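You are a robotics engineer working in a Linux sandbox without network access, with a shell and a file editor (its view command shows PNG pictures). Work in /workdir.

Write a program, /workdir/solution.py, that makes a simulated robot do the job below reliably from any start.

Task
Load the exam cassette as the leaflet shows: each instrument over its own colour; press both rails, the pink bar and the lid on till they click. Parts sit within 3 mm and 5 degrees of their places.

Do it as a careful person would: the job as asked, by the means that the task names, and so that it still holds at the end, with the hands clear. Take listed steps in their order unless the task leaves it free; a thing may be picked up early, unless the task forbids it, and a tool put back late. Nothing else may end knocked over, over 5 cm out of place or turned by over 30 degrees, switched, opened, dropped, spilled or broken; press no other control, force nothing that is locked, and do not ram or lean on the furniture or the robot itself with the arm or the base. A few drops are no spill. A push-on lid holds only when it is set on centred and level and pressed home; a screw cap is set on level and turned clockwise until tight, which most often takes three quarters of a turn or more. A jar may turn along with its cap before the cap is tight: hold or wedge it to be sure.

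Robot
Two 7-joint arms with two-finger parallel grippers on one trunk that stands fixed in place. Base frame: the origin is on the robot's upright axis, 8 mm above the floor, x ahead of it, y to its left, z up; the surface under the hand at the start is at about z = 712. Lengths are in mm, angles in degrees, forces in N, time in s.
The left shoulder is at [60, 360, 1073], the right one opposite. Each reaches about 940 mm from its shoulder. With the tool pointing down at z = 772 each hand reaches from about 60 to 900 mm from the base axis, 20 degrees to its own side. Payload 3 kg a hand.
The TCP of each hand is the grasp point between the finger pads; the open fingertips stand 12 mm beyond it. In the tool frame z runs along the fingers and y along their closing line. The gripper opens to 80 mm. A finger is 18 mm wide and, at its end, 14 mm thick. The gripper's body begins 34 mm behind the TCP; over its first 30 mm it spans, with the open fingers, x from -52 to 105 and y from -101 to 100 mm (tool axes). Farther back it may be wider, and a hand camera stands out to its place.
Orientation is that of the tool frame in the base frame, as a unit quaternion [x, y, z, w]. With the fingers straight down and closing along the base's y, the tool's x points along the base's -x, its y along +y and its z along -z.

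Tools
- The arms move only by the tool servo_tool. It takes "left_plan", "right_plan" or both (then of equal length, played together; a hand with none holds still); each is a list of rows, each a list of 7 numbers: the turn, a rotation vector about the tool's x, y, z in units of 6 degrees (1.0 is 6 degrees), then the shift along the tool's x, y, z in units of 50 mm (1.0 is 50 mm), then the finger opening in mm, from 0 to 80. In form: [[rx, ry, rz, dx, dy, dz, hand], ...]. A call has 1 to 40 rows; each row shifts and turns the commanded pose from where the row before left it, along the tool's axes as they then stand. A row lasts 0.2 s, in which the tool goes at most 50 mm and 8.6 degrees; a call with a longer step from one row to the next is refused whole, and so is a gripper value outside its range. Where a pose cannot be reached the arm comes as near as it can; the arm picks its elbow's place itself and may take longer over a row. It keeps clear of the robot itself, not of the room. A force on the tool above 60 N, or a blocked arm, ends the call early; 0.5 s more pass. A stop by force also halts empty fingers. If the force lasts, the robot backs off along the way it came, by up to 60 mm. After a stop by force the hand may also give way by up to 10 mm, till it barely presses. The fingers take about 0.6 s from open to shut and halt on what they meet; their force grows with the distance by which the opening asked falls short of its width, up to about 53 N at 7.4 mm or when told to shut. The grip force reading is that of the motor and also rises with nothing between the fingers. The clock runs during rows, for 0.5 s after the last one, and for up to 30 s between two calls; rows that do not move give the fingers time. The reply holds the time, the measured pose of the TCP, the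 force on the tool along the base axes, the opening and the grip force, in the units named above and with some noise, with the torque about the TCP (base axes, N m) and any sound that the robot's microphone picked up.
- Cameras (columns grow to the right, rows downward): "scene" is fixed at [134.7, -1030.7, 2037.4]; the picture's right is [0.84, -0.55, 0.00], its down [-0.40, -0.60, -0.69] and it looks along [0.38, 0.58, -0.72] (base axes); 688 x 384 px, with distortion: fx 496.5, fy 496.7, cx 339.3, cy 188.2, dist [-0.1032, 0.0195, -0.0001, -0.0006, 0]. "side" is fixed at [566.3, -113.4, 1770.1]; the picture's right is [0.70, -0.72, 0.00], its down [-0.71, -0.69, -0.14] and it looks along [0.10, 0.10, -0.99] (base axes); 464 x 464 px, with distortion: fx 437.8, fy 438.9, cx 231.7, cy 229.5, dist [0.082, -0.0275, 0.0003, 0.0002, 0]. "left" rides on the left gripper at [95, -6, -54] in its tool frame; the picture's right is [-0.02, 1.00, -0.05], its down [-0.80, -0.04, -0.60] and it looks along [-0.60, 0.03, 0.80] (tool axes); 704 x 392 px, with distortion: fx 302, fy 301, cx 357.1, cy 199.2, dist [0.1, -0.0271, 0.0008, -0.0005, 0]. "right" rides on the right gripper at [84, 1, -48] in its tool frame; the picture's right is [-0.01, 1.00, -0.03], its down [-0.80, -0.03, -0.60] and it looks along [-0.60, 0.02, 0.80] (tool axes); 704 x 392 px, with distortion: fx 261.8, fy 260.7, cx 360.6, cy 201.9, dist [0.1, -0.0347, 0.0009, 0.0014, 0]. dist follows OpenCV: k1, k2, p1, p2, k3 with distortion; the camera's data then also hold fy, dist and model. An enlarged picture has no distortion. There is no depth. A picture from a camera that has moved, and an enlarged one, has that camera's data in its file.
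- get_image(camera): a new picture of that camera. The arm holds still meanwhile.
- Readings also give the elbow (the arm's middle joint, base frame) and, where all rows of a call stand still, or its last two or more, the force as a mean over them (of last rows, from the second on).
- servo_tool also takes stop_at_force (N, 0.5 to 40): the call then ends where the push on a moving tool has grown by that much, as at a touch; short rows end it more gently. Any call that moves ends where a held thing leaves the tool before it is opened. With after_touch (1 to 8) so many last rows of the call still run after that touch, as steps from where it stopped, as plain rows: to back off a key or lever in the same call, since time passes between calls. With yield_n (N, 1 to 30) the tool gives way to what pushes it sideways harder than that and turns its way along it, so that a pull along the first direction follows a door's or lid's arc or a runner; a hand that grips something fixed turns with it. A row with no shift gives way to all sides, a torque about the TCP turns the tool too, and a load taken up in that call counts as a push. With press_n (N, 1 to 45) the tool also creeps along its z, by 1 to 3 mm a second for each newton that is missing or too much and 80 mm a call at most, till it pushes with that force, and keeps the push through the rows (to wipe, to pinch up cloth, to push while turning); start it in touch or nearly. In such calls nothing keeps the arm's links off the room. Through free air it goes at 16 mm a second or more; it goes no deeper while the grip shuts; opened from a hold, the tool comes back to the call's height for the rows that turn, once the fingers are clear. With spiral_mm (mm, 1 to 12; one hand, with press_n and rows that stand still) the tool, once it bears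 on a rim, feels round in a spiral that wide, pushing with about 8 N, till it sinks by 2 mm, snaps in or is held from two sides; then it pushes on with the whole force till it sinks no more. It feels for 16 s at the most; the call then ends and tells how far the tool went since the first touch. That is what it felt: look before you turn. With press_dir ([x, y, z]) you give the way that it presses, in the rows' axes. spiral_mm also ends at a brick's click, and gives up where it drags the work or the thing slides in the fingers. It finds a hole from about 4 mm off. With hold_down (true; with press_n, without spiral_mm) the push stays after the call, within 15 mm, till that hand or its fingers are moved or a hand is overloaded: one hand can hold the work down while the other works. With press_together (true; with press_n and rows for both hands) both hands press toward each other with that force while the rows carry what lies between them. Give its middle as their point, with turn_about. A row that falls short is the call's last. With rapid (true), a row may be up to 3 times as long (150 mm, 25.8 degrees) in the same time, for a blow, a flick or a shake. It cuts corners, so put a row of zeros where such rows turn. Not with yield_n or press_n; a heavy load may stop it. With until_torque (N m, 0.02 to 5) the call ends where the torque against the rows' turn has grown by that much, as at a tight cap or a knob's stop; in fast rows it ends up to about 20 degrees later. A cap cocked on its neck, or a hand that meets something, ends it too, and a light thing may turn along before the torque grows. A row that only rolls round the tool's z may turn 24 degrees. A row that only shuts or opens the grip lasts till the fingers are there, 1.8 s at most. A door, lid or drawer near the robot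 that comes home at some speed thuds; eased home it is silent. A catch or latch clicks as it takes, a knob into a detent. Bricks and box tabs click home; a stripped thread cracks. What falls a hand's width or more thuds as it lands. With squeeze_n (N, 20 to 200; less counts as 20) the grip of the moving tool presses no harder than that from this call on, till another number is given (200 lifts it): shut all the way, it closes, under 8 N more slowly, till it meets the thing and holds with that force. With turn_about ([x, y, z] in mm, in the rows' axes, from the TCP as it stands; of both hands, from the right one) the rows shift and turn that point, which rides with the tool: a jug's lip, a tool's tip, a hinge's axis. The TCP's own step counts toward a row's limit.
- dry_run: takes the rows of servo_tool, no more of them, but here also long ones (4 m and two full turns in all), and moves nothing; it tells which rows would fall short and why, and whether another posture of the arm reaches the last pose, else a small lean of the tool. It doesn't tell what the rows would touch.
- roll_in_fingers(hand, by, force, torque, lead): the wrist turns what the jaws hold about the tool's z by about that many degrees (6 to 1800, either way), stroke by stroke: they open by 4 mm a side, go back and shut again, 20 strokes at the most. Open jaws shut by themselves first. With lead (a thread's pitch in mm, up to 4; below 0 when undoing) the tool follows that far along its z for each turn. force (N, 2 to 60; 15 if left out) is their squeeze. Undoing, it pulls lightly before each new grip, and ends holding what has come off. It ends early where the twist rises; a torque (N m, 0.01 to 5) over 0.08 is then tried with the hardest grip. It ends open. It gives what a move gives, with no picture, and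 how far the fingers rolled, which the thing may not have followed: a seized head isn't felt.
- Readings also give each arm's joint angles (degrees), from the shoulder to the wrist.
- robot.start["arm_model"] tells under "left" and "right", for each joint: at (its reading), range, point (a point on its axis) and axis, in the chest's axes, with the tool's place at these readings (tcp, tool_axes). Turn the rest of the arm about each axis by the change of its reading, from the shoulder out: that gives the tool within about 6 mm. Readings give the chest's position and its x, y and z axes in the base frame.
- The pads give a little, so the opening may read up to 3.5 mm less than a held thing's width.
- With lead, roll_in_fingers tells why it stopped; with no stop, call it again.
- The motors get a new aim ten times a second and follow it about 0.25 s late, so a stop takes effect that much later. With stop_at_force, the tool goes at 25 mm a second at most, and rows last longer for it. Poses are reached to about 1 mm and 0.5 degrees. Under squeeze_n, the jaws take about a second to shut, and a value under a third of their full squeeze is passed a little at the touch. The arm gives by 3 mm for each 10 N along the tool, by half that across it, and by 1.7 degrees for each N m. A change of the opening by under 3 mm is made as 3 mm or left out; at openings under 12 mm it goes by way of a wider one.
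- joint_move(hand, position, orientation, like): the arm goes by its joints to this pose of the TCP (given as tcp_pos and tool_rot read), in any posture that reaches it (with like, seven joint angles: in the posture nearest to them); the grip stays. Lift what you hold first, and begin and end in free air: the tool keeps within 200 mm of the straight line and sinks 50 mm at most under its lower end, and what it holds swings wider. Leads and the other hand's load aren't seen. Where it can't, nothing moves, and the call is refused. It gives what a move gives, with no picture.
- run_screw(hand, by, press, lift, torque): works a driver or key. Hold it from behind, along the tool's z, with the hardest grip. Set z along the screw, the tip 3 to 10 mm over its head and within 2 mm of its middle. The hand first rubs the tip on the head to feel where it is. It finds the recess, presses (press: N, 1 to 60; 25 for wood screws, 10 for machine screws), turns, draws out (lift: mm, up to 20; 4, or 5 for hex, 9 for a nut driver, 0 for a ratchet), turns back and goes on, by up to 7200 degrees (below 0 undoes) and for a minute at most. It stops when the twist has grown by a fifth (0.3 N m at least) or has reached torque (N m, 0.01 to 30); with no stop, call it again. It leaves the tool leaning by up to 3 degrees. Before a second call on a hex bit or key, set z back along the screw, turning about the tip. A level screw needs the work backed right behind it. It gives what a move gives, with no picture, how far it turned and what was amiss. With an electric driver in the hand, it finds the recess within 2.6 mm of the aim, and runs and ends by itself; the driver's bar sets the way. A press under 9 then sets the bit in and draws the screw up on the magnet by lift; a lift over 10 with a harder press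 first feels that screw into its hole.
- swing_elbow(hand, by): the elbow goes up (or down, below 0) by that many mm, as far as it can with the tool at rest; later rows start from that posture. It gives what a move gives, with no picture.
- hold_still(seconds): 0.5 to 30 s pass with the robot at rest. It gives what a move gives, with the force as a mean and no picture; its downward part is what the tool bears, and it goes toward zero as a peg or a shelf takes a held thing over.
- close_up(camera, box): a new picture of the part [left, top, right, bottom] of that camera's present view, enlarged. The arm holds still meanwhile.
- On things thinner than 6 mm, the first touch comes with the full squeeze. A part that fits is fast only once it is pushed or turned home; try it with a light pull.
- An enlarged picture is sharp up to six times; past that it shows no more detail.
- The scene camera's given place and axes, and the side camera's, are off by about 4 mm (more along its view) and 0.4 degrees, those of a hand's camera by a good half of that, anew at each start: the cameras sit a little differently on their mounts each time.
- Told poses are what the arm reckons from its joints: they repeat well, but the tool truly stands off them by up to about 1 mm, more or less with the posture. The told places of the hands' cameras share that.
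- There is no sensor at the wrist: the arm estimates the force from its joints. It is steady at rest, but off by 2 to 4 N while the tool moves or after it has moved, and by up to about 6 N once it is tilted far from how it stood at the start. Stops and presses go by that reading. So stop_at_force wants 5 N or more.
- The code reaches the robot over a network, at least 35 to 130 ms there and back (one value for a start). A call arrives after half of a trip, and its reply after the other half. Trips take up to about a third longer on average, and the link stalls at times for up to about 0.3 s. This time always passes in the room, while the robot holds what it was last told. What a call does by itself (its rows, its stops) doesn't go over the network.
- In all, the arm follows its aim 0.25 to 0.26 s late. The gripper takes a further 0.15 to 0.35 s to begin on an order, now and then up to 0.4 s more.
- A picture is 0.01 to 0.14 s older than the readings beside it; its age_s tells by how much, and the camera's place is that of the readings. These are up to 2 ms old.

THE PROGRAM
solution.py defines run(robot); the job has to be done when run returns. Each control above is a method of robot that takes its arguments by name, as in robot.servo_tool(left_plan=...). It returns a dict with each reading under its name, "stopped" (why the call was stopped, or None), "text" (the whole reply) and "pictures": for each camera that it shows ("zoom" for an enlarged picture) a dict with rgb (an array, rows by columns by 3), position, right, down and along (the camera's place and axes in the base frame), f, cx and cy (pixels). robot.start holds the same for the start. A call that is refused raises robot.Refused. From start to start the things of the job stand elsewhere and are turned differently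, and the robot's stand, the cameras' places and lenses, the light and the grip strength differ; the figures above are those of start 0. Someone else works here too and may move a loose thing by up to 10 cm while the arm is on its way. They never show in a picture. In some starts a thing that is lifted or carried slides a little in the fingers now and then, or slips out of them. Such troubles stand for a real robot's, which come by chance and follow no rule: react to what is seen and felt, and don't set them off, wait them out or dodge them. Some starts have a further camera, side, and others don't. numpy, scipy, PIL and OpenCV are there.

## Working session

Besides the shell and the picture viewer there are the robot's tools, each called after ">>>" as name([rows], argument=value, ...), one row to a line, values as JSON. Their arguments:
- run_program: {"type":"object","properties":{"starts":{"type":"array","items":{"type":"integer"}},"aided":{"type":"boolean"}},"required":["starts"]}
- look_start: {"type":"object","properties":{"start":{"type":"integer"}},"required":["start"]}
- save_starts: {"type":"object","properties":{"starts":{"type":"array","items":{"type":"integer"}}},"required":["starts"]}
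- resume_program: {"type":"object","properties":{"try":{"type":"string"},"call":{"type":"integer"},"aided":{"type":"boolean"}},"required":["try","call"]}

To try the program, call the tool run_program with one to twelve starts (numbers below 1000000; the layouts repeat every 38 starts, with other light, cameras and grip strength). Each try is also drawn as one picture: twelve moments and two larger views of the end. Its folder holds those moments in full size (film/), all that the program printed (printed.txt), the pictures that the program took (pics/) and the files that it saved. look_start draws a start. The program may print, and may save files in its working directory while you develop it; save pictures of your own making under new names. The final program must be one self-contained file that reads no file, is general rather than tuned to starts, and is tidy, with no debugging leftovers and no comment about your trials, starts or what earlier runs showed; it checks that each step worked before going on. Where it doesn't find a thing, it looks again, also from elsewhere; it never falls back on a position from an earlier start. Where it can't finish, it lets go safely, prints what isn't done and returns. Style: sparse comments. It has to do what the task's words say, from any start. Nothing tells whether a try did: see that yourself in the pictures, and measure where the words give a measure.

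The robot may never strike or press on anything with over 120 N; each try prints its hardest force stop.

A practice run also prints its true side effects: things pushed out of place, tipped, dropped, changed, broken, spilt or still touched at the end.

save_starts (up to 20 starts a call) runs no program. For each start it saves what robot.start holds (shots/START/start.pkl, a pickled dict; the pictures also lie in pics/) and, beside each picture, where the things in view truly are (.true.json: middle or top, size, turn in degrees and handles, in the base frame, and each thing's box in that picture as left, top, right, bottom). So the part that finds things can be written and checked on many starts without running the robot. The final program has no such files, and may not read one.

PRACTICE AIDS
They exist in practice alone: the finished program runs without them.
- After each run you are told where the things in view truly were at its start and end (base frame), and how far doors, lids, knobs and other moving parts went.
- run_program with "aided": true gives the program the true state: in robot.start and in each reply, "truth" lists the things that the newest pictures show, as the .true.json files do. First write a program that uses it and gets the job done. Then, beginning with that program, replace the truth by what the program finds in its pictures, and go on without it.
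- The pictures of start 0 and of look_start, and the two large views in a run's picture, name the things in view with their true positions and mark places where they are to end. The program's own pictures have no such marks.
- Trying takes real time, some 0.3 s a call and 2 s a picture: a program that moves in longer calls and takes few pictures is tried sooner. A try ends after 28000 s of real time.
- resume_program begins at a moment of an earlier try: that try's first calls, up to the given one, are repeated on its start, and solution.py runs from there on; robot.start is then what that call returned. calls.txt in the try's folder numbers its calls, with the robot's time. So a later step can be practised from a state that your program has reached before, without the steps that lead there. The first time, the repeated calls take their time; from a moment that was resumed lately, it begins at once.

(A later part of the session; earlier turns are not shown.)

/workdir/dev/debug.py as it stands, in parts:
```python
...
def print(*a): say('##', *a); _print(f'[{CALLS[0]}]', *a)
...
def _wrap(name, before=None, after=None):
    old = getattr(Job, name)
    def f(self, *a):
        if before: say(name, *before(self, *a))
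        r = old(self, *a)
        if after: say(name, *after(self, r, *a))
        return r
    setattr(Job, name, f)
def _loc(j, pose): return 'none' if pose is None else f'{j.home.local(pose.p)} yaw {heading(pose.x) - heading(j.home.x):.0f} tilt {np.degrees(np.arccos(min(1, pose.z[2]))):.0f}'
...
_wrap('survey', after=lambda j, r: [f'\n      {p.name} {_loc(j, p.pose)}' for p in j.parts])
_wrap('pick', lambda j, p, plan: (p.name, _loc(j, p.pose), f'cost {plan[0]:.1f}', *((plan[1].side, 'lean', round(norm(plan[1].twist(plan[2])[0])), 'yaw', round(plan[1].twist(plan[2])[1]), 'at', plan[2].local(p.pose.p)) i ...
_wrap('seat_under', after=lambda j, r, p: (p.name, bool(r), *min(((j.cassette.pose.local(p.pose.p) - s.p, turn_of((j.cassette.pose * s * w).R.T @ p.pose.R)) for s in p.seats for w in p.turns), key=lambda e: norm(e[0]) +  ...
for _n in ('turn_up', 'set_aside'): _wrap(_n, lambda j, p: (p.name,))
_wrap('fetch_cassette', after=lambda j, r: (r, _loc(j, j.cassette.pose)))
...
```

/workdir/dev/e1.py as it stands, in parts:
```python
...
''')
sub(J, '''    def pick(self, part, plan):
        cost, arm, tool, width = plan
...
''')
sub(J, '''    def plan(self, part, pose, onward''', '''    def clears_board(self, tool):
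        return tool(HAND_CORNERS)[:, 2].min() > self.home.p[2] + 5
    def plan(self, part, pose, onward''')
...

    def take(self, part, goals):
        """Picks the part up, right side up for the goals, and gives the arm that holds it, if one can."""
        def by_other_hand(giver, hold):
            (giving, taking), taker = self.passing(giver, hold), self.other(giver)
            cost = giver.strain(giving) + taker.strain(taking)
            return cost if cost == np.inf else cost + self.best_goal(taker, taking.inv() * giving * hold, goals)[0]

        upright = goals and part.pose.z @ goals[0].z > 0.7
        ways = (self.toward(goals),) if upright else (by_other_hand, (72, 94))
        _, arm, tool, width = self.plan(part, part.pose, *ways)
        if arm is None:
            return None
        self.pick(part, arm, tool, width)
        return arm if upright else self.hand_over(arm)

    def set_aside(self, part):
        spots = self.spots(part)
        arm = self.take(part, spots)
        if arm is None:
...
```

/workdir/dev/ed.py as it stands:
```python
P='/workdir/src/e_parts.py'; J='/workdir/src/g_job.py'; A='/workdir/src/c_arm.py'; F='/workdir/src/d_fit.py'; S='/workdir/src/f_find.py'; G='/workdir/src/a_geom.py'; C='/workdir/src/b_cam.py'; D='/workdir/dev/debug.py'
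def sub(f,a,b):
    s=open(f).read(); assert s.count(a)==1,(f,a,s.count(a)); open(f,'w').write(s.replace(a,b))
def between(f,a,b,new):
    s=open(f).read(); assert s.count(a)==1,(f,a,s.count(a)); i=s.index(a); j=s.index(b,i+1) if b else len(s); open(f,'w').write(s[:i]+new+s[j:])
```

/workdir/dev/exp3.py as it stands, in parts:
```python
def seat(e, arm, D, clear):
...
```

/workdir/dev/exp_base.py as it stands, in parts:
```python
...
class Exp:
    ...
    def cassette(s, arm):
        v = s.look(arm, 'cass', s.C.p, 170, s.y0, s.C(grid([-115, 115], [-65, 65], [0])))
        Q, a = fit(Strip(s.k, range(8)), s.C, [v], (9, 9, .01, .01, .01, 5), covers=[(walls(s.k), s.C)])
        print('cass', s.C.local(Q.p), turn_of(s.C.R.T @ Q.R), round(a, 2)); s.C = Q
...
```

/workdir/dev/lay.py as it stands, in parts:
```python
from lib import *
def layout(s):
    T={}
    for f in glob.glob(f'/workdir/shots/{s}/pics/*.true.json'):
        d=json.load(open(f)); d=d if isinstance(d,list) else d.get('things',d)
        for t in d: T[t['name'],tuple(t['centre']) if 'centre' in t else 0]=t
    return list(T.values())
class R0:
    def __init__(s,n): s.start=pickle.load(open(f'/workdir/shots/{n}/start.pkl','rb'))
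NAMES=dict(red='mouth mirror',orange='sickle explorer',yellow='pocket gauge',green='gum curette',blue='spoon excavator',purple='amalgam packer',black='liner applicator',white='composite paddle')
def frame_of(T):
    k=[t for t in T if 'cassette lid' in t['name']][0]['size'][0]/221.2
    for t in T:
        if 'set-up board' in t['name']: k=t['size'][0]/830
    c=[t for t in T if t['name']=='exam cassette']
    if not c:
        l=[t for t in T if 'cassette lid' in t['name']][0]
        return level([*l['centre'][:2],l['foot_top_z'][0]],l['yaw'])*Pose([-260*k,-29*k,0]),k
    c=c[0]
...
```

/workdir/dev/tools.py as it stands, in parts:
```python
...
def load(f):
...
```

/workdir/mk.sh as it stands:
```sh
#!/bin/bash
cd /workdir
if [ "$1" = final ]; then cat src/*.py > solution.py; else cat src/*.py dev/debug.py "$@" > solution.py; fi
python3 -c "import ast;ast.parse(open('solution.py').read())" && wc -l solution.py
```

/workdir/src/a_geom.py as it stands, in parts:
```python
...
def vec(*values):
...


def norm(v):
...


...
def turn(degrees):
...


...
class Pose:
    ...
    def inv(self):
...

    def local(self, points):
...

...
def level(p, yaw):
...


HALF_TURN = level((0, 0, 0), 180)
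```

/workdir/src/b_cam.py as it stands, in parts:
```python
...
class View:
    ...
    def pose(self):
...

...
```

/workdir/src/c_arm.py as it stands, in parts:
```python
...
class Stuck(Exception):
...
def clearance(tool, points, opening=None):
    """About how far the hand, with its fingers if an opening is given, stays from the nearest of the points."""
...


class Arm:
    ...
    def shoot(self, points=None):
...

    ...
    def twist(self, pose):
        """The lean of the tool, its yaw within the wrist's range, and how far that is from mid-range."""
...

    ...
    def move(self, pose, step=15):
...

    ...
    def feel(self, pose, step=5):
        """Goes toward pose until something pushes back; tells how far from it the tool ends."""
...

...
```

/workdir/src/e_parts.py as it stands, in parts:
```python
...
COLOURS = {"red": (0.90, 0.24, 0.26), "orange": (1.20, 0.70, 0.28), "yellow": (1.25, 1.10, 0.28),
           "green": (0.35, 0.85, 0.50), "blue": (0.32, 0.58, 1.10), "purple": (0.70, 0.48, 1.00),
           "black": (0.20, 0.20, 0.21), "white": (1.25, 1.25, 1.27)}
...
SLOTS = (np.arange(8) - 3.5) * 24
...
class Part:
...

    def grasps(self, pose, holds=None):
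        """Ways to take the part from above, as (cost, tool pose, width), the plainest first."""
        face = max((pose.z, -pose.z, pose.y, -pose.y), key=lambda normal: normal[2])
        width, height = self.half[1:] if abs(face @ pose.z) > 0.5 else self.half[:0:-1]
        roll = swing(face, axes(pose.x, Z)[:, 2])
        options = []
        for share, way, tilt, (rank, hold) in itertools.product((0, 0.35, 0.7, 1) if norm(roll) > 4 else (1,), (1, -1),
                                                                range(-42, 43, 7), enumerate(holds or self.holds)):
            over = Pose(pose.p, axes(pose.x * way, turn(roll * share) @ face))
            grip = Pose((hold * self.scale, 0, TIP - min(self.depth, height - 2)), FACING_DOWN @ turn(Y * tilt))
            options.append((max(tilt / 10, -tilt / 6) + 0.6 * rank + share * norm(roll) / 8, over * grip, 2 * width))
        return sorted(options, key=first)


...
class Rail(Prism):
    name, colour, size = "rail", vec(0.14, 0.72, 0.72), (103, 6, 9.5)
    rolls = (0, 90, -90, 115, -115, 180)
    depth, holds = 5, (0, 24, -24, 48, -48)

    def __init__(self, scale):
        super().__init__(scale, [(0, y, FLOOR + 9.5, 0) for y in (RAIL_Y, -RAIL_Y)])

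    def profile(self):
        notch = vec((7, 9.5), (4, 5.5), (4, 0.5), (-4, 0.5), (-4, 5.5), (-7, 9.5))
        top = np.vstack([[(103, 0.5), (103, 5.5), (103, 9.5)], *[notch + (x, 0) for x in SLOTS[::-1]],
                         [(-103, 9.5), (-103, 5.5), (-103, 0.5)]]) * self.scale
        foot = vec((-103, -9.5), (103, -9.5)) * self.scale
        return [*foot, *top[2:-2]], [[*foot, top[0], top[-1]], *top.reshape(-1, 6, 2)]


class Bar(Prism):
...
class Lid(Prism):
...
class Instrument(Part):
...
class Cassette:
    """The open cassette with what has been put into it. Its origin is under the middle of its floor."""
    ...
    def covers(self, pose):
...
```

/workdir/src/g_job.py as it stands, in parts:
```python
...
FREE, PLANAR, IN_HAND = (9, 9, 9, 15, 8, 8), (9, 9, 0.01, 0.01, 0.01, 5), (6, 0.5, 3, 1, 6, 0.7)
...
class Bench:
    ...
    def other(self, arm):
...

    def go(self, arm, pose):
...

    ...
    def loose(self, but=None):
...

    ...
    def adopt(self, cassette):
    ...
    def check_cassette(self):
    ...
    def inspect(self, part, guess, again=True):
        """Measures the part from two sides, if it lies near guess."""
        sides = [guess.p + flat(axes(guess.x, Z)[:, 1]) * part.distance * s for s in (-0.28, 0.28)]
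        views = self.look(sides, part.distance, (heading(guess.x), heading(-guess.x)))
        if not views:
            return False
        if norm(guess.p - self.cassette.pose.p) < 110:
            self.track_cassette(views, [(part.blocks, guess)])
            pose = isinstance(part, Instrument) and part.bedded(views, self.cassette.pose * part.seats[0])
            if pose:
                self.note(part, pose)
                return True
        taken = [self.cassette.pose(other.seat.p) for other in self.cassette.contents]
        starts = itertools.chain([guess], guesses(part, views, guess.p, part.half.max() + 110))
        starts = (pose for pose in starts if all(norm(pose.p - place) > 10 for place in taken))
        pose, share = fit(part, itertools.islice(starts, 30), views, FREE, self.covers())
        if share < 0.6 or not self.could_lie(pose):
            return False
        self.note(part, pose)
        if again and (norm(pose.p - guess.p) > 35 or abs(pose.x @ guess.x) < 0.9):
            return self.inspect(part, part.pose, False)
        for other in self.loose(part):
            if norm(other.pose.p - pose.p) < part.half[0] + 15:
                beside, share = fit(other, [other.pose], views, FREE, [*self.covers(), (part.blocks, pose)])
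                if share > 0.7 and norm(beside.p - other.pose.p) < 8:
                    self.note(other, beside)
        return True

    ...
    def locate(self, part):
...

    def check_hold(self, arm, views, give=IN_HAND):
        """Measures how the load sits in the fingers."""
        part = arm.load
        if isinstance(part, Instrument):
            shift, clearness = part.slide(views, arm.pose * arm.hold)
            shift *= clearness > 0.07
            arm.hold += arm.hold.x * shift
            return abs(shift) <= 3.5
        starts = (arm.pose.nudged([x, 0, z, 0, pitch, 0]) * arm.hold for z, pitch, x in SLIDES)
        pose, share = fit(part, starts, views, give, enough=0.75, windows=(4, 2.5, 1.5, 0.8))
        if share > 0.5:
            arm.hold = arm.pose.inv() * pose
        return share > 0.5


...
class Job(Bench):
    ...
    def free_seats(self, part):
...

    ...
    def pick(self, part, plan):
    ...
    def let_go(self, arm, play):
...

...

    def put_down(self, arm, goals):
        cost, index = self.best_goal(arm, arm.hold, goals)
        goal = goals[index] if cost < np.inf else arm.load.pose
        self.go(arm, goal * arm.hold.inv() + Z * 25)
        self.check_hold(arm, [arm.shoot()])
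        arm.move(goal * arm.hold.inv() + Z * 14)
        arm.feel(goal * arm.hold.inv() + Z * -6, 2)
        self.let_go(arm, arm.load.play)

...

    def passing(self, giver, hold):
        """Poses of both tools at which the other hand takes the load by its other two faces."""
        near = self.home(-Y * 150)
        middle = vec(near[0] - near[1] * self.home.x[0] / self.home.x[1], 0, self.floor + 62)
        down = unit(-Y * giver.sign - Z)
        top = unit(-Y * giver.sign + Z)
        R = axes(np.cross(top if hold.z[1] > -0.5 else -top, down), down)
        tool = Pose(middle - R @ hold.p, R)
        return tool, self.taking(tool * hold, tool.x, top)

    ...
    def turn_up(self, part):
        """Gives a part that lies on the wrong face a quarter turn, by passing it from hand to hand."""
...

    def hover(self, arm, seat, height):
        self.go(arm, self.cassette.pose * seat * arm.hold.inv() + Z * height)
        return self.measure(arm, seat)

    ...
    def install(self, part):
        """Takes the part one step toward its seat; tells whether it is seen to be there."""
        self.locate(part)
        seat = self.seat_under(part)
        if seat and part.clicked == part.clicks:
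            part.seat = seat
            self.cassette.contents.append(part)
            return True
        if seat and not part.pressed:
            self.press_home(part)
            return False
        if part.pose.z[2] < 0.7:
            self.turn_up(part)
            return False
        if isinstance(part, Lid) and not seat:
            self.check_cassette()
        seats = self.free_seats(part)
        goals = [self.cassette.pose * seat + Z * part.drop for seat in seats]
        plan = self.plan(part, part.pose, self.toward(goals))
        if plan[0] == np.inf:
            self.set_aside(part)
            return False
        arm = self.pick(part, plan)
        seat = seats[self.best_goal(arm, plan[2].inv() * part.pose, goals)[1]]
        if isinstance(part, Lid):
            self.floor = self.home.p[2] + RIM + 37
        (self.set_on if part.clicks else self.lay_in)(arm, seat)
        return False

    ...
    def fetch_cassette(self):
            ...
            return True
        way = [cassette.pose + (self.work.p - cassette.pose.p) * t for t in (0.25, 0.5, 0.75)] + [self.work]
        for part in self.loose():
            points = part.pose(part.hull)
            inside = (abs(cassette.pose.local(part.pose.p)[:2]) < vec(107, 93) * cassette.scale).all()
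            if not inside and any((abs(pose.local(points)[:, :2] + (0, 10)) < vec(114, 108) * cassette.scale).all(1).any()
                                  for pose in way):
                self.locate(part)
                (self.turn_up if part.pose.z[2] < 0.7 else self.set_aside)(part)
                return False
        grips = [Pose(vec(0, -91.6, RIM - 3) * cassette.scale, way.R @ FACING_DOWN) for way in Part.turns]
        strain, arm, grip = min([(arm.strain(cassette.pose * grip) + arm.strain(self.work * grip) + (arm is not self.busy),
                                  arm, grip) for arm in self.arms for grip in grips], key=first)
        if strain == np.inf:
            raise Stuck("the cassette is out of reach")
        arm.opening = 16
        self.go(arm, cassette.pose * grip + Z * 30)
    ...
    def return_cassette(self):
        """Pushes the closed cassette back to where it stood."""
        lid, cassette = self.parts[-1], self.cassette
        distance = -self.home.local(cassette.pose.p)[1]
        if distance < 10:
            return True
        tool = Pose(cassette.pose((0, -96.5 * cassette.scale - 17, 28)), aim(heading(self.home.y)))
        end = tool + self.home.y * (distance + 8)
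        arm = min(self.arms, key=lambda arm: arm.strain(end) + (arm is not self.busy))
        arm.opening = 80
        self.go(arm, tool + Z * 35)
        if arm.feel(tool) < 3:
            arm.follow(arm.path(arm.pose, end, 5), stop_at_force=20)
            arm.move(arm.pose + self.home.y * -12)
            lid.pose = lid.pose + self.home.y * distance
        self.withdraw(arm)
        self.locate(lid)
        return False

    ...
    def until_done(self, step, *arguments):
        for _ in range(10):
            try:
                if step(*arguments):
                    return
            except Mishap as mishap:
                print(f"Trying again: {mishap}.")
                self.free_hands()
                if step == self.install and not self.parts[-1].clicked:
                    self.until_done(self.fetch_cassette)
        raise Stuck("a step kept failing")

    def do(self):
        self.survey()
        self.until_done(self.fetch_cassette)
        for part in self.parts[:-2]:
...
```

View /workdir/out/a.png

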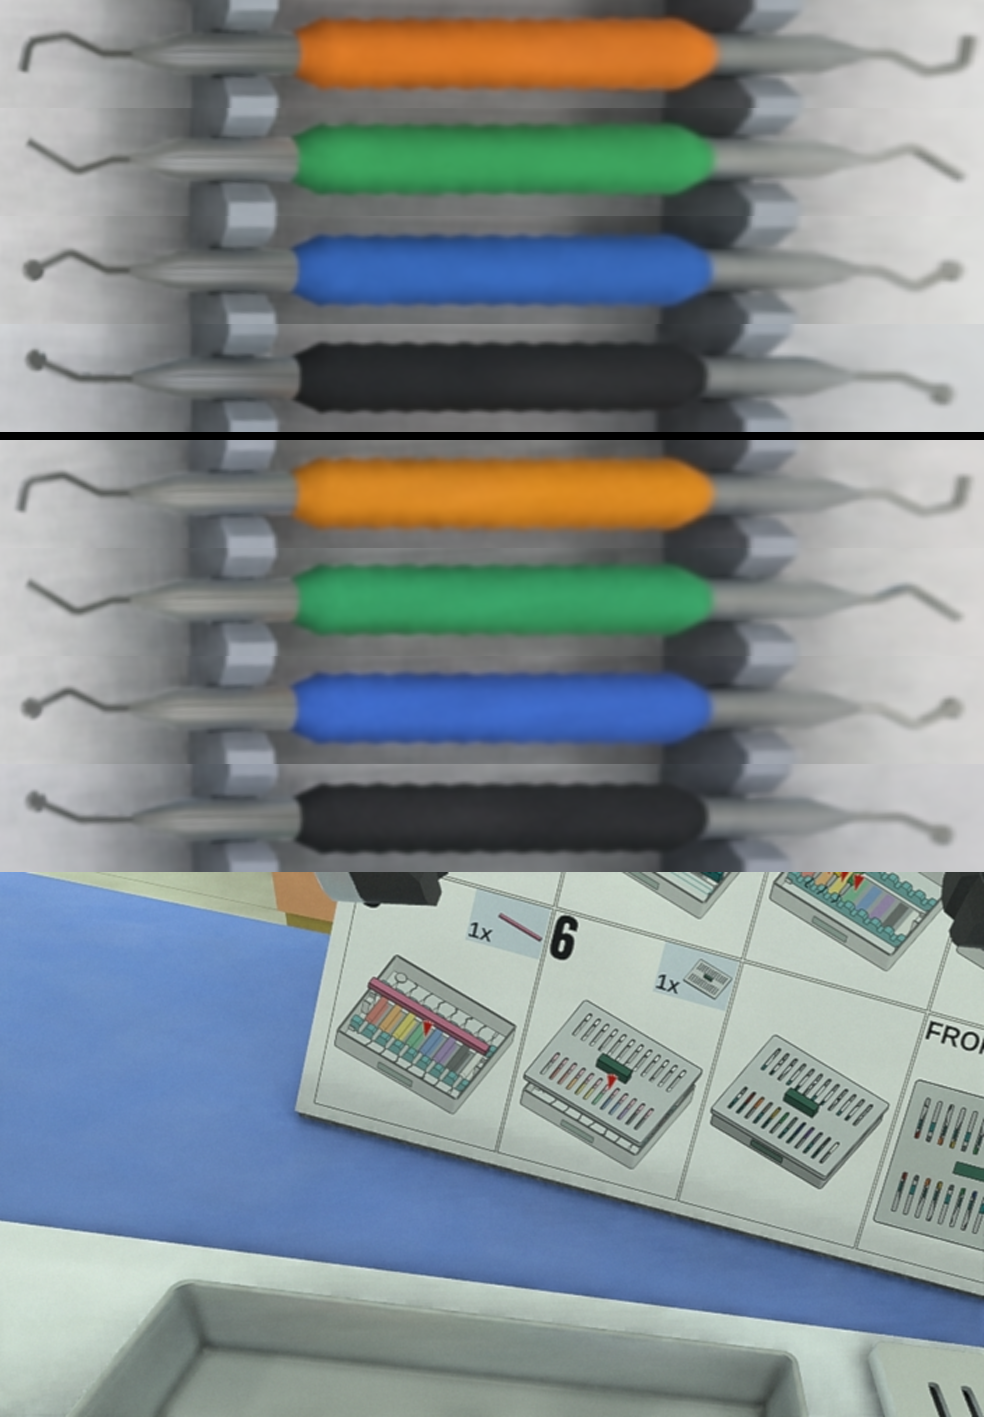

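```bash
cd /workdir/dev; export OMP_NUM_THREADS=1; cp -r ../src /tmp/src_025; python3 e1.py && cat > e2.py <<'E'
from ed import *
between(J, '    def plan(self, part, pose, onward', '    def pick(self', '''    def plan(self, part, pose, goals):
        """The best way to bring the part from pose to one of the goals: (cost, goal's index, arm, tool pose, width)."""
        obstacles = self.obstacles(part)
        obstacles = obstacles[np.argsort(norm(obstacles - pose.p))[:3000]]
        onward, holds = (self.best_goal, part.holds) if is_upright(pose) else (self.best_goal_passed, (72, 94))
        best = (np.inf, None, None, None, None)
        for cost, tool, width in part.grasps(pose, holds):
            if cost >= best[0]:
                break
            if not self.clears_board(tool):
                continue
            cost += 4 * max(0, -clearance(tool, obstacles, width + 5))
            for arm in self.arms:
                taking = cost + arm.strain(tool) + 0.4 * (arm is not self.busy)
                if taking < best[0]:
                    placing, index = onward(arm, tool.inv() * pose, goals)
                    best = min(best, (taking + placing, index, arm, tool, width), key=first)
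        return best

    def best_goal(self, arm, hold, goals):
        """The (cost, index) of the goal that suits this hold best."""
        rim = self.cassette.rim()
        costs = []
        for rank, goal in enumerate(goals):
            tool = goal * hold.inv()
            strain = arm.strain(tool) if self.clears_board(tool) else np.inf
            costs.append(strain + 0.1 * rank if strain < np.inf and clearance(tool, rim) > 3 else np.inf)
        return min(zip(costs, itertools.count()), default=(np.inf, None))

    def best_goal_passed(self, giver, hold, goals):
        """The same for a load that goes by way of the other hand."""
        (giving, taking), taker = self.passing(giver, hold), self.other(giver)
        cost, index = self.best_goal(taker, taking.inv() * giving * hold, goals)
        return cost + giver.strain(giving) + taker.strain(taking), index

    def spots(self, part):
        """Free places on the board from which one arm can take the part to its seat."""
        scale = self.cassette.scale
        places = [self.home * Pose((x * side * scale, y * scale, part.stand))
                  for y in (-173, -135) for x in (232, 280) for side in (-1, 1)]
        room = abs(part.hull).max(0)[:2] + (5, 22)
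        if isinstance(part, (Instrument, Lid)):
            places = [other.origin for other in self.parts if type(other) is type(part) and other.origin is not None]
            room[1] -= 12
        places.sort(key=lambda pose: norm(pose.p - part.pose.p))
        others = np.vstack([other.pose(other.hull) for other in self.loose(part)] + [self.work(self.cassette.hull)])
        goals = [self.work * seat + Z * part.drop for seat in self.free_seats(part)]
        rated = [(round(self.plan(part, pose, goals)[0] / 2, 0), pose) for pose in places
                 if not (abs(pose.local(others)[:, :2]) < room).all(1).any()]
        return [pose * way for cost, pose in sorted(rated, key=first) if cost < np.inf for way in part.turns]

''')
between(J, '    def put_down(self', '    def passing(', '''    def put_down(self, arm, goal):
        self.go(arm, goal * arm.hold.inv() + Z * 25)
        self.check_hold(arm, [arm.shoot()])
        arm.move(goal * arm.hold.inv() + Z * 14)
        arm.feel(goal * arm.hold.inv() + Z * -6, 2)
        self.let_go(arm, arm.load.play)

''')
between(J, '    def take(self', '    def hover(', '''    def take(self, part, goals):
        """Picks the part up for one of the goals, if it can; gives the arm that holds it and the goal's index."""
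        _, index, arm, tool, width = self.plan(part, part.pose, goals)
        if arm:
            self.pick(part, arm, tool, width)
            arm = arm if is_upright(part.pose) else self.hand_over(arm)
        return arm, index

    def set_aside(self, part):
        spots = self.spots(part)
        if part.pose.z[2] < -0.7:
            spots = [spot * Pose(Z * (part.half[1] - part.stand), turn(X * roll)) for spot in spots for roll in (90, -90)]
        arm, index = self.take(part, spots)
        if not arm:
            raise Stuck(f"the {part.name} is out of reach")
        self.put_down(arm, spots[index])

''')
between(J, '''        if part.pose.z[2] < 0.7:
            self.turn_up(part)''', '''        if isinstance(part, Lid):
            self.floor''', '''        if isinstance(part, Lid) and not seat:
            self.check_cassette()
        seats = self.free_seats(part)
        arm, index = self.take(part, [self.cassette.pose * seat + Z * part.drop for seat in seats])
        if not arm:
            self.set_aside(part)
            return False
''')
sub(J, 'else self.lay_in)(arm, seat)', 'else self.lay_in)(arm, seats[index])')
sub(J, '(self.turn_up if part.pose.z[2] < 0.7 else self.set_aside)(part)', 'self.set_aside(part)')
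sub(J, '''                    part = arm.load
                    self.put_down(arm, [part.pose] if part.pose.z[2] < 0.7 or not isinstance(part, (Rail, Bar)) else self.spots(part))
''', '''                    goals = [*self.spots(arm.load), arm.load.pose]
                    cost, index = self.best_goal(arm, arm.hold, goals)
                    if cost < np.inf:
                        self.put_down(arm, goals[index])
''')
sub(J, 'for other in self.cassette.contents]\n        starts', 'for other in self.cassette.contents if other is not part]\n        starts')
sub(J, 'views, FREE, self.covers())', 'views, FREE, self.covers(part))')
sub(J, '''            arm.move(arm.pose + self.home.y * -12)
            lid.pose = lid.pose + self.home.y * distance
''', '''            lid.pose += self.home.y * (distance - (end.p - arm.pose.p) @ self.home.y)
            arm.move(arm.pose + self.home.y * -12)
''')
sub(P, 'def grasps(self, pose, holds=None)', 'def grasps(self, pose, holds)')
sub(P, 'enumerate(holds or self.holds)', 'enumerate(holds)')
sub(G, '''HALF_TURN = ''', '''def is_upright(pose):
    return pose.z[2] > 0.7


HALF_TURN = ''')
between(D, "_wrap('pick'", "_wrap('seat_under'", """_wrap('pick', lambda j, p, arm, tool, w: (p.name, _loc(j, p.pose), f'strain {arm.strain(tool):.1f}', arm.side, 'lean', round(norm(arm.twist(tool)[0])), 'yaw', round(arm.twist(tool)[1]), 'at', tool.local(p.pose.p)))\n""")
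sub(D, "for _n in ('turn_up', 'set_aside'): _wrap(_n, lambda j, p: (p.name,))", "_wrap('set_aside', lambda j, p: (p.name,)); _wrap('hand_over', lambda j, a: (a.side,))")
E
python3 e2.py; cd ..; ./mk.sh; cat > dev/plan2.py <<'E'
# offline: rails and bar of every layout
from lay import *
import time
for s in map(int,sys.argv[1:]) if sys.argv[1:] else range(38):
    T=layout(s); home,k=frame_of(T); j=Job(R0(s))
    j.adopt(Cassette(home,k,np.arange(8))); j.work=home*Pose(-Y*j.PULL*k)
    ins=[Instrument(k,c,SLOTS[i]) for i,c in enumerate(COLOURS)]
    j.parts=[Rail(k),Rail(k),*ins,Bar(k),Lid(k)]
    for i,p in enumerate(ins): p.pose=p.origin=home*level(vec(-155-33*i,-15,13.4)*k,90)
    j.parts[-1].pose=j.parts[-1].origin=home*level(vec(269,29,19)*k,90)
    out=[]
    for p,t in zip([*j.parts[:2],j.parts[-2]],[t for t in T if 'rail' in t['name']]+[t for t in T if 'bar' in t['name']]):
        p.pose=level(t['centre'],t['yaw'])*Pose(R=turn(X*t.get('tilt',0)*(1 if s%2 else -1))); out.append(str(t.get('tilt',0)))
    def aside(p):
        sp=j.spots(p); c,i,arm,tool,w=j.plan(p,p.pose,sp)
        if arm: p.pose=sp[i]; out.append(f'{p.name[:3]}>{home.local(p.pose.p)[:2].round()}{arm.side[0]}{c:.1f}')
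        else: out.append('STUCK')
    t0=time.time()
    for p in j.loose():
        if p.clicks and not isinstance(p,Lid) and (abs(j.work.local(p.pose(p.hull))[:,:2]+(0,10))<vec(114,108)*k).all(1).any(): aside(p)
    j.cassette.pose=j.work
    for p in [*j.parts[:2],j.parts[-2]]:
        for _ in range(2):
            seats=j.free_seats(p); c,i,arm,tool,w=j.plan(p,p.pose,[j.work*x for x in seats])
            if arm: out.append(f'{p.name[:3]} {arm.side[0]}{"" if is_upright(p.pose) else "*"}{c:.1f}'); p.seat=seats[i]; j.cassette.contents.append(p); break
            aside(p)
    print(s,' '.join(out),f'{time.time()-t0:.0f}s')
E
cd dev; python3 plan2.py
```

```text
1547 solution.py
0 90 0 0 pin>[-223. -167.]l0.5 rai r*1.0 rai r0.4 pin l0.5 0s
1 90 0 9 pin>[-218. -163.]r0.5 rai r*1.1 rai r0.4 pin r0.5 0s
2 0 90 0 pin>[-217. -162.]l0.5 rai r0.5 rai r*0.8 pin r0.5 0s
3 90 0 0 pin>[-221. -165.]l0.4 rai r*1.2 rai r0.4 pin r0.4 0s
4 0 0 0 pin>[-217. -162.]r0.4 rai r0.5 rai r0.5 pin r0.4 0s
5 90 0 0 pin>[-228. -170.]r0.4 rai r*1.0 rai r0.4 pin l0.4 0s
6 0 0 0 pin>[-218. -162.]l0.5 rai r0.5 rai r0.4 pin l0.5 0s
7 0 0 0 pin>[-228. -133.]l0.5 rai r0.7 rai r2.3 pin l0.5 0s
8 90 0 0 pin>[-221. -165.]r0.5 rai r*0.8 rai r0.4 pin l0.5 0s
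9 0 0 0 pin>[-224. -131.]l0.5 rai r0.5 rai r0.4 pin l0.5 0s
10 90 0 0 pin>[-220. -164.]l0.5 rai r*0.9 rai r0.4 pin l0.5 0s
11 0 0 0 pin>[-217. -162.]l0.4 rai r0.5 rai r0.4 pin l0.4 0s
12 0 0 0 pin>[-229. -170.]r0.4 rai r0.5 rai r0.4 pin l0.4 0s
13 0 113 0 pin>[-216. -161.]l0.5 rai r0.4 rai r*1.9 pin l0.5 0s
14 0 0 0 pin>[-221. -165.]l0.5 rai r0.4 rai r0.4 pin l0.5 0s
15 0 104 0 pin>[-219. -127.]l0.5 rai r3.0 rai r*0.8 pin l0.5 0s
16 80 0 0 pin>[-224. -130.]l0.4 rai r*0.9 rai r0.4 pin l0.4 0s
17 0 0 0 pin>[-216. -161.]r0.7 rai r0.4 rai r0.4 pin l0.5 0s
18 90 0 0 pin>[-228. -170.]l0.5 rai r*1.1 rai r0.4 pin l0.5 0s
19 119 0 0 pin>[-230. -172.]r0.5 rai r*2.1 rai r0.4 pin l0.5 0s
20 0 0 0 pin>[-214. -160.]l0.4 rai r0.4 rai r0.4 pin r0.4 0s
21 0 0 0 pin>[-216. -161.]l0.4 rai r0.4 rai r0.4 pin l0.4 0s
22 90 0 0 pin>[-224. -167.]r0.5 rai r*1.0 rai r0.4 pin r0.5 0s
23 0 90 0 pin>[-220. -128.]l0.4 rai r0.5 rai l*0.9 pin l0.4 0s
24 90 0 0 pin>[-223. -166.]l0.5 rai r*0.8 rai r0.4 pin l0.5 0s
25 90 0 0 pin>[-225. -168.]l0.5 rai r*1.1 rai r0.4 pin l0.5 0s
26 0 0 0 pin>[-214. -125.]l0.5 rai r0.4 rai r0.4 pin l0.5 0s
27 0 90 0 pin>[-231. -172.]r0.4 rai r6.8 rai r*0.9 pin l0.4 0s
28 90 0 0 rai>[-232. -173.]r0.8 rai l0.4 rai r0.4 pin r0.5 0s
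29 0 0 0 pin>[-229. -170.]r0.4 rai r0.5 rai r0.4 pin r0.4 0s
30 90 0 0 pin>[-216. -161.]r0.5 rai r*0.9 rai r0.4 pin r0.5 0s
31 90 0 0 pin>[-228. -170.]l0.4 rai r*1.0 rai r0.4 pin l0.4 0s
32 0 102 0 pin>[-222. -166.]l0.5 rai r6.4 rai r*0.8 pin l0.5 0s
33 90 0 0 pin>[-229. -171.]l0.4 rai r*0.9 rai r0.4 pin l0.4 0s
34 0 0 0 pin>[-223. -166.]l0.5 rai r0.5 rai r0.4 pin r0.5 0s
35 90 0 0 pin>[-231. -173.]l0.5 rai l*0.8 rai r0.4 pin l0.5 0s
36 0 0 0 pin>[-221. -164.]r0.5 rai r0.5 rai r0.4 pin r0.5 0s
37 0 0 0 pin>[-218. -163.]r0.5 rai r0.5 rai r0.4 pin r0.5 0s
```

```bash
cd /workdir/dev; export OMP_NUM_THREADS=1; cat > e3.py <<'E'
from ed import *
sub(J, '''    def clears_board(self''', '''    def goals(self, part, cassette):
        return [cassette * seat + Z * part.drop for seat in self.free_seats(part)]

    def clears_board(self''')
sub(J, '''        goals = [self.work * seat + Z * part.drop for seat in self.free_seats(part)]
        rated = [(round(self.plan(part, pose, goals)[0] / 2, 0), pose)''', '''        rated = [(round(self.plan(part, pose, self.goals(part, self.work))[0] / 2, 0), pose)''')
sub(J, '''        seats = self.free_seats(part)
        arm, index = self.take(part, [self.cassette.pose * seat + Z * part.drop for seat in seats])
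''', '''        arm, index = self.take(part, self.goals(part, self.cassette.pose))
''')
sub(J, '(arm, seats[index])', '(arm, self.free_seats(part)[index])')
sub(J, '''        self.until_done(self.fetch_cassette)
        for part in self.parts[:-2]:''', '''        self.until_done(self.fetch_cassette)
        rails = self.parts[:2]
        for rail in rails:
            self.locate(rail)
        self.parts[:2] = sorted(rails, key=lambda rail: self.plan(rail, rail.pose, self.goals(rail, self.work))[0])
        for part in self.parts[:-2]:''')
sub(P, '(0, 24, -24, 48, -48)', '(0, 24, -24, 48, -48, 72, -72)')
E
python3 e3.py; cd ..; ./mk.sh; rm -rf runs/00[3-9]_* runs/01[0-9]_*; df -h /workdir | tail -1
```

```text
1552 solution.py
/dev/vda        252G  2.7G   79G   4% /
```

>>> run_program(starts=[66,51,65,73,38,39], aided=true)

```text
start 66: the program ran to its end; ended at 224 s after 124 calls; force stops 0; side effects: none; picture: runs/027_start66/film.png
truly, at the start (base frame, mm): mouth mirror middle [756.0, 305.0, 733.0], turned -79.0 degrees; sickle explorer middle [726.0, 400.0, 733.0], turned 101.0 degrees; pocket gauge middle [757.0, 238.0, 733.0], turned -79.0 degrees; gum curette middle [714.0, 465.0, 733.0], turned 101.0 degrees; spoon excavator middle [733.0, 368.0, 733.0], turned -79.0 degrees; amalgam packer middle [751.0, 271.0, 733.0], turned -79.0 degrees; liner applicator middle [720.0, 433.0, 733.0], turned 101.0 degrees; composite paddle middle [739.0, 336.0, 733.0], turned -79.0 degrees; notched rail middle [630.0, 33.0, 726.0], turned -86.0 degrees; notched rail middle [742.0, -198.0, 729.0], turned -79.0 degrees; hold-down bar middle [684.0, -253.0, 725.0], turned 97.0 degrees; slotted cassette lid middle [881.0, -171.0,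 734.0], turned -79.0 degrees; exam cassette middle [801.0, 88.0, 739.0], turned -79.0 degrees; cassette set-up board middle [777.0, 83.0, 725.0], turned -79.0 degrees
truly, at the end (base frame, mm): mouth mirror middle [756.0, 305.0, 733.0], turned -79.0 degrees; sickle explorer middle [726.0, 400.0, 733.0], turned 101.0 degrees; pocket gauge middle [757.0, 238.0, 733.0], turned -79.0 degrees; gum curette middle [714.0, 465.0, 733.0], turned 101.0 degrees; spoon excavator middle [733.0, 368.0, 733.0], turned -79.0 degrees; amalgam packer middle [751.0, 271.0, 733.0], turned -79.0 degrees; liner applicator middle [720.0, 433.0, 733.0], turned 101.0 degrees; composite paddle middle [739.0, 336.0, 733.0], turned -79.0 degrees; notched rail middle [589.0, 282.0, 729.0], turned -79.0 degrees; notched rail middle [742.0, -198.0, 729.0], turned -79.0 degrees; hold-down bar middle [684.0, -253.0, 725.0], turned 97.0 degrees; slotted cassette lid middle [881.0, -171.0, 734.0], turned -79.0 degrees
[116] Stopped: the black instrument is out of reach. Not done: rail, rail, red instrument, orange instrument, yellow instrument, green instrument, blue instrument, purple instrument, black instrument, white instrument, pink bar, lid.

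start 51: the program ran to its end; ended at 842 s after 474 calls; force stops 0; side effects: none; picture: runs/027_start51/film.png
truly, at the start (base frame, mm): mouth mirror middle [784.0, 157.0, 742.0], turned -81.0 degrees; sickle explorer middle [760.0, 246.0, 742.0], turned -81.0 degrees; pocket gauge middle [784.0, 95.0, 742.0], turned -81.0 degrees; gum curette middle [755.0, 277.0, 742.0], turned 99.0 degrees; spoon excavator middle [765.0, 216.0, 742.0], turned -81.0 degrees; amalgam packer middle [779.0, 125.0, 742.0], turned -81.0 degrees; liner applicator middle [750.0, 307.0, 742.0], turned 99.0 degrees; composite paddle middle [769.0, 186.0, 742.0], turned -81.0 degrees; notched rail middle [712.0, -317.0, 738.0], turned -81.0 degrees; notched rail middle [681.0, -373.0, 730.0], turned -80.0 degrees; hold-down bar middle [674.0, -74.0, 734.0], turned 103.0 degrees; slotted cassette lid middle [886.0, -290.0, 742.0], turned -81.0 degrees; exam cassette middle [820.0, -46.0, 747.0], turned -81.0 degrees; cassette set-up board middle [797.0, -50.0, 734.0], turned -81.0 degrees
truly, at the end (base frame, mm): sickle explorer middle [808.0, 10.0, 745.0], turned -81.0 degrees; gum curette middle [814.0, -34.0, 745.0], turned 99.0 degrees; spoon excavator middle [820.0, -56.0, 745.0], turned -81.0 degrees; amalgam packer middle [822.0, -79.0, 745.0], turned -81.0 degrees; liner applicator middle [825.0, -100.0, 745.0], turned 99.0 degrees; composite paddle middle [828.0, -123.0, 745.0], turned -81.0 degrees; notched rail middle [856.0, -39.0, 742.0], turned -81.0 degrees; notched rail middle [778.0, -51.0, 742.0], turned -81.0 degrees; hold-down bar middle [817.0, -45.0, 757.0], turned 99.0 degrees; slotted cassette lid middle [817.0, -45.0, 771.0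], turned 99.0 degrees
[355] Trying again: the pink bar is no longer where it was.
[468] The cassette is loaded and closed.

start 65: the program ran to its end; ended at 742 s after 435 calls; force stops 0; side effects: none; picture: runs/027_start65/film.png
truly, at the start (base frame, mm): mouth mirror middle [767.0, 159.0, 741.0], turned -82.0 degrees; sickle explorer middle [737.0, 288.0, 741.0], turned -82.0 degrees; pocket gauge middle [766.0, 93.0, 741.0], turned -82.0 degrees; gum curette middle [742.0, 255.0, 741.0], turned 98.0 degrees; spoon excavator middle [747.0, 223.0, 741.0], turned -82.0 degrees; amalgam packer middle [761.0, 125.0, 741.0], turned -82.0 degrees; liner applicator middle [733.0, 320.0, 741.0], turned -82.0 degrees; composite paddle middle [751.0, 190.0, 741.0], turned -82.0 degrees; notched rail middle [683.0, -349.0, 737.0], turned 98.0 degrees; notched rail middle [671.0, -407.0, 733.0], turned 97.0 degrees; hold-down bar middle [596.0, 97.0, 733.0], turned -90.0 degrees; slotted cassette lid middle [871.0, -322.0, 741.0], turned -82.0 degrees; cassette set-up board middle [778.0, -63.0, 733.0], turned -82.0 degrees; exam cassette middle [803.0, -60.0, 746.0], turned -82.0 degrees
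truly, at the end (base frame, mm): mouth mirror middle [799.0, 26.0, 745.0], turned -81.0 degrees; sickle explorer middle [792.0, 1.0, 745.0], turned -81.0 degrees; pocket gauge middle [796.0, -23.0, 745.0], turned -81.0 degrees; gum curette middle [799.0, -47.0, 745.0], turned 99.0 degrees; spoon excavator middle [803.0, -70.0, 745.0], turned -81.0 degrees; amalgam packer middle [806.0, -94.0, 745.0], turned -81.0 degrees; liner applicator middle [807.0, -118.0, 745.0], turned -81.0 degrees; composite paddle middle [811.0, -141.0, 745.0], turned -81.0 degrees; notched rail middle [758.0, -65.0, 741.0], turned 99.0 degrees; notched rail middle [842.0, -52.0, 741.0], turned 99.0 degrees; hold-down bar middle [800.0, -58.0, 757.0], turned -81.0 degrees; slotted cassette lid middle [800.0, -58.0, 772.0], turned 99.0 degrees
[429] The cassette is loaded and closed.

start 73: the program ran to its end; ended at 1020 s after 611 calls; force stops 0; side effects: none; picture: runs/027_start73/film.png
truly, at the start (base frame, mm): mouth mirror middle [827.0, 213.0, 741.0], turned -96.0 degrees; sickle explorer middle [831.0, 345.0, 741.0], turned -96.0 degrees; pocket gauge middle [809.0, 148.0, 741.0], turned -96.0 degrees; gum curette middle [834.0, 377.0, 741.0], turned 84.0 degrees; spoon excavator middle [823.0, 279.0, 741.0], turned -96.0 degrees; amalgam packer middle [812.0, 181.0, 741.0], turned -96.0 degrees; liner applicator middle [827.0, 312.0, 741.0], turned 84.0 degrees; composite paddle middle [820.0, 247.0, 741.0], turned -96.0 degrees; notched rail middle [601.0, -221.0, 733.0], turned -79.0 degrees; notched rail middle [665.0, -264.0, 737.0], turned -96.0 degrees; hold-down bar middle [649.0, 156.0, 733.0], turned 88.0 degrees; slotted cassette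 lid middle [806.0, -279.0, 741.0], turned -96.0 degrees; cassette set-up board middle [782.0, -6.0, 733.0], turned -96.0 degrees; exam cassette middle [806.0, -8.0, 746.0], turned -96.0 degrees
truly, at the end (base frame, mm): sickle explorer middle [813.0, 52.0, 745.0], turned -97.0 degrees; pocket gauge middle [810.0, 28.0, 745.0], turned -96.0 degrees; gum curette middle [807.0, 4.0, 745.0], turned 83.0 degrees; spoon excavator middle [803.0, -20.0, 745.0], turned -97.0 degrees; amalgam packer middle [802.0, -44.0, 745.0], turned -97.0 degrees; liner applicator middle [799.0, -67.0, 745.0], turned 83.0 degrees; composite paddle middle [796.0, -91.0, 745.0], turned -97.0 degrees; notched rail middle [848.0, -13.0, 741.0], turned -97.0 degrees; notched rail middle [763.0, -3.0, 741.0], turned -97.0 degrees; slotted cassette lid middle [805.0, -8.0, 772.0], turned 83.0 degrees
[524] Trying again: the pink bar does not go on.
[605] The cassette is loaded and closed.

start 38: the program ran to its end; ended at 738 s after 443 calls; force stops 0; side effects: none; picture: runs/027_start38/film.png
truly, at the start (base frame, mm): mouth mirror middle [774.0, 184.0, 733.0], turned -76.0 degrees; sickle explorer middle [740.0, 274.0, 733.0], turned 104.0 degrees; pocket gauge middle [780.0, 120.0, 733.0], turned -76.0 degrees; gum curette middle [733.0, 305.0, 733.0], turned 104.0 degrees; spoon excavator middle [748.0, 243.0, 733.0], turned -76.0 degrees; amalgam packer middle [772.0, 151.0, 733.0], turned -76.0 degrees; liner applicator middle [725.0, 335.0, 733.0], turned 104.0 degrees; composite paddle middle [756.0, 212.0, 733.0], turned -76.0 degrees; notched rail middle [730.0, -314.0, 726.0], turned 110.0 degrees; notched rail middle [792.0, -301.0, 729.0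], turned -76.0 degrees; hold-down bar middle [688.0, -94.0, 725.0], turned 104.0 degrees; slotted cassette lid middle [924.0, -267.0, 733.0], turned -76.0 degrees; cassette set-up board middle [808.0, -28.0, 725.0], turned -76.0 degrees; exam cassette middle [831.0, -22.0, 738.0], turned -76.0 degrees
truly, at the end (base frame, mm): mouth mirror middle [698.0, 28.0, 737.0], turned -76.0 degrees; sickle explorer middle [694.0, 3.0, 737.0], turned 104.0 degrees; pocket gauge middle [699.0, -20.0, 737.0], turned -75.0 degrees; gum curette middle [706.0, -42.0, 737.0], turned 105.0 degrees; spoon excavator middle [711.0, -65.0, 737.0], turned -76.0 degrees; amalgam packer middle [716.0, -87.0, 737.0], turned -75.0 degrees; liner applicator middle [721.0, -110.0, 737.0], turned 104.0 degrees; composite paddle middle [728.0, -132.0, 737.0], turned -76.0 degrees; notched rail middle [747.0, -43.0, 733.0], turned 105.0 degrees; notched rail middle [668.0, -64.0, 733.0], turned -76.0 degrees; hold-down bar middle [614.0, 154.0, 725.0], turned 105.0 degrees; slotted cassette lid middle [924.0, -267.0, 733.0], turned -76.0 degrees
[428] Stopped: row 1 steps farther than a row can; nothing moved. Not done: pink bar, lid.

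start 39: the program ran to its end; ended at 910 s after 521 calls; force stops 0; side effects: none; picture: runs/027_start39/film.png
truly, at the start (base frame, mm): mouth mirror middle [795.0, 37.0, 743.0], turned -91.0 degrees; sickle explorer middle [787.0, 130.0, 743.0], turned -91.0 degrees; pocket gauge middle [783.0, -25.0, 743.0], turned -91.0 degrees; gum curette middle [787.0, 161.0, 743.0], turned 89.0 degrees; spoon excavator middle [786.0, 99.0, 743.0], turned -91.0 degrees; amalgam packer middle [784.0, 6.0, 743.0], turned -91.0 degrees; liner applicator middle [788.0, 192.0, 743.0], turned 89.0 degrees; composite paddle middle [785.0, 68.0, 743.0], turned -91.0 degrees; notched rail middle [594.0, -434.0, 729.0], turned 86.0 degrees; notched rail middle [682.0, -424.0, 740.0], turned -91.0 degrees; hold-down bar middle [599.0, -183.0, 733.0], turned 74.0 degrees; slotted cassette lid middle [816.0, -427.0, 744.0], turned -91.0 degrees; cassette set-up board middle [770.0, -172.0, 736.0], turned -91.0 degrees; exam cassette middle [794.0, -172.0, 749.0], turned -91.0 degrees
truly, at the end (base frame, mm): mouth mirror middle [685.0, -91.0, 747.0], turned -91.0 degrees; sickle explorer middle [675.0, -113.0, 747.0], turned -91.0 degrees; pocket gauge middle [674.0, -135.0, 747.0], turned -91.0 degrees; gum curette middle [674.0, -158.0, 747.0], turned 89.0 degrees; spoon excavator middle [672.0, -181.0, 747.0], turned -91.0 degrees; amalgam packer middle [672.0, -203.0, 747.0], turned -91.0 degrees; liner applicator middle [671.0, -226.0, 747.0], turned 89.0 degrees; composite paddle middle [670.0, -249.0, 747.0], turned -91.0 degrees; notched rail middle [633.0, -168.0, 743.0], turned 89.0 degrees; notched rail middle [713.0, -170.0, 744.0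], turned -91.0 degrees; hold-down bar middle [661.0, -390.0, 736.0], turned 89.0 degrees; slotted cassette lid middle [816.0, -427.0, 744.0], turned -91.0 degrees; exam cassette middle [673.0, -169.0, 749.0], turned -91.0 degrees
[506] Stopped: row 1 steps farther than a row can; nothing moved. Not done: pink bar, lid.
```

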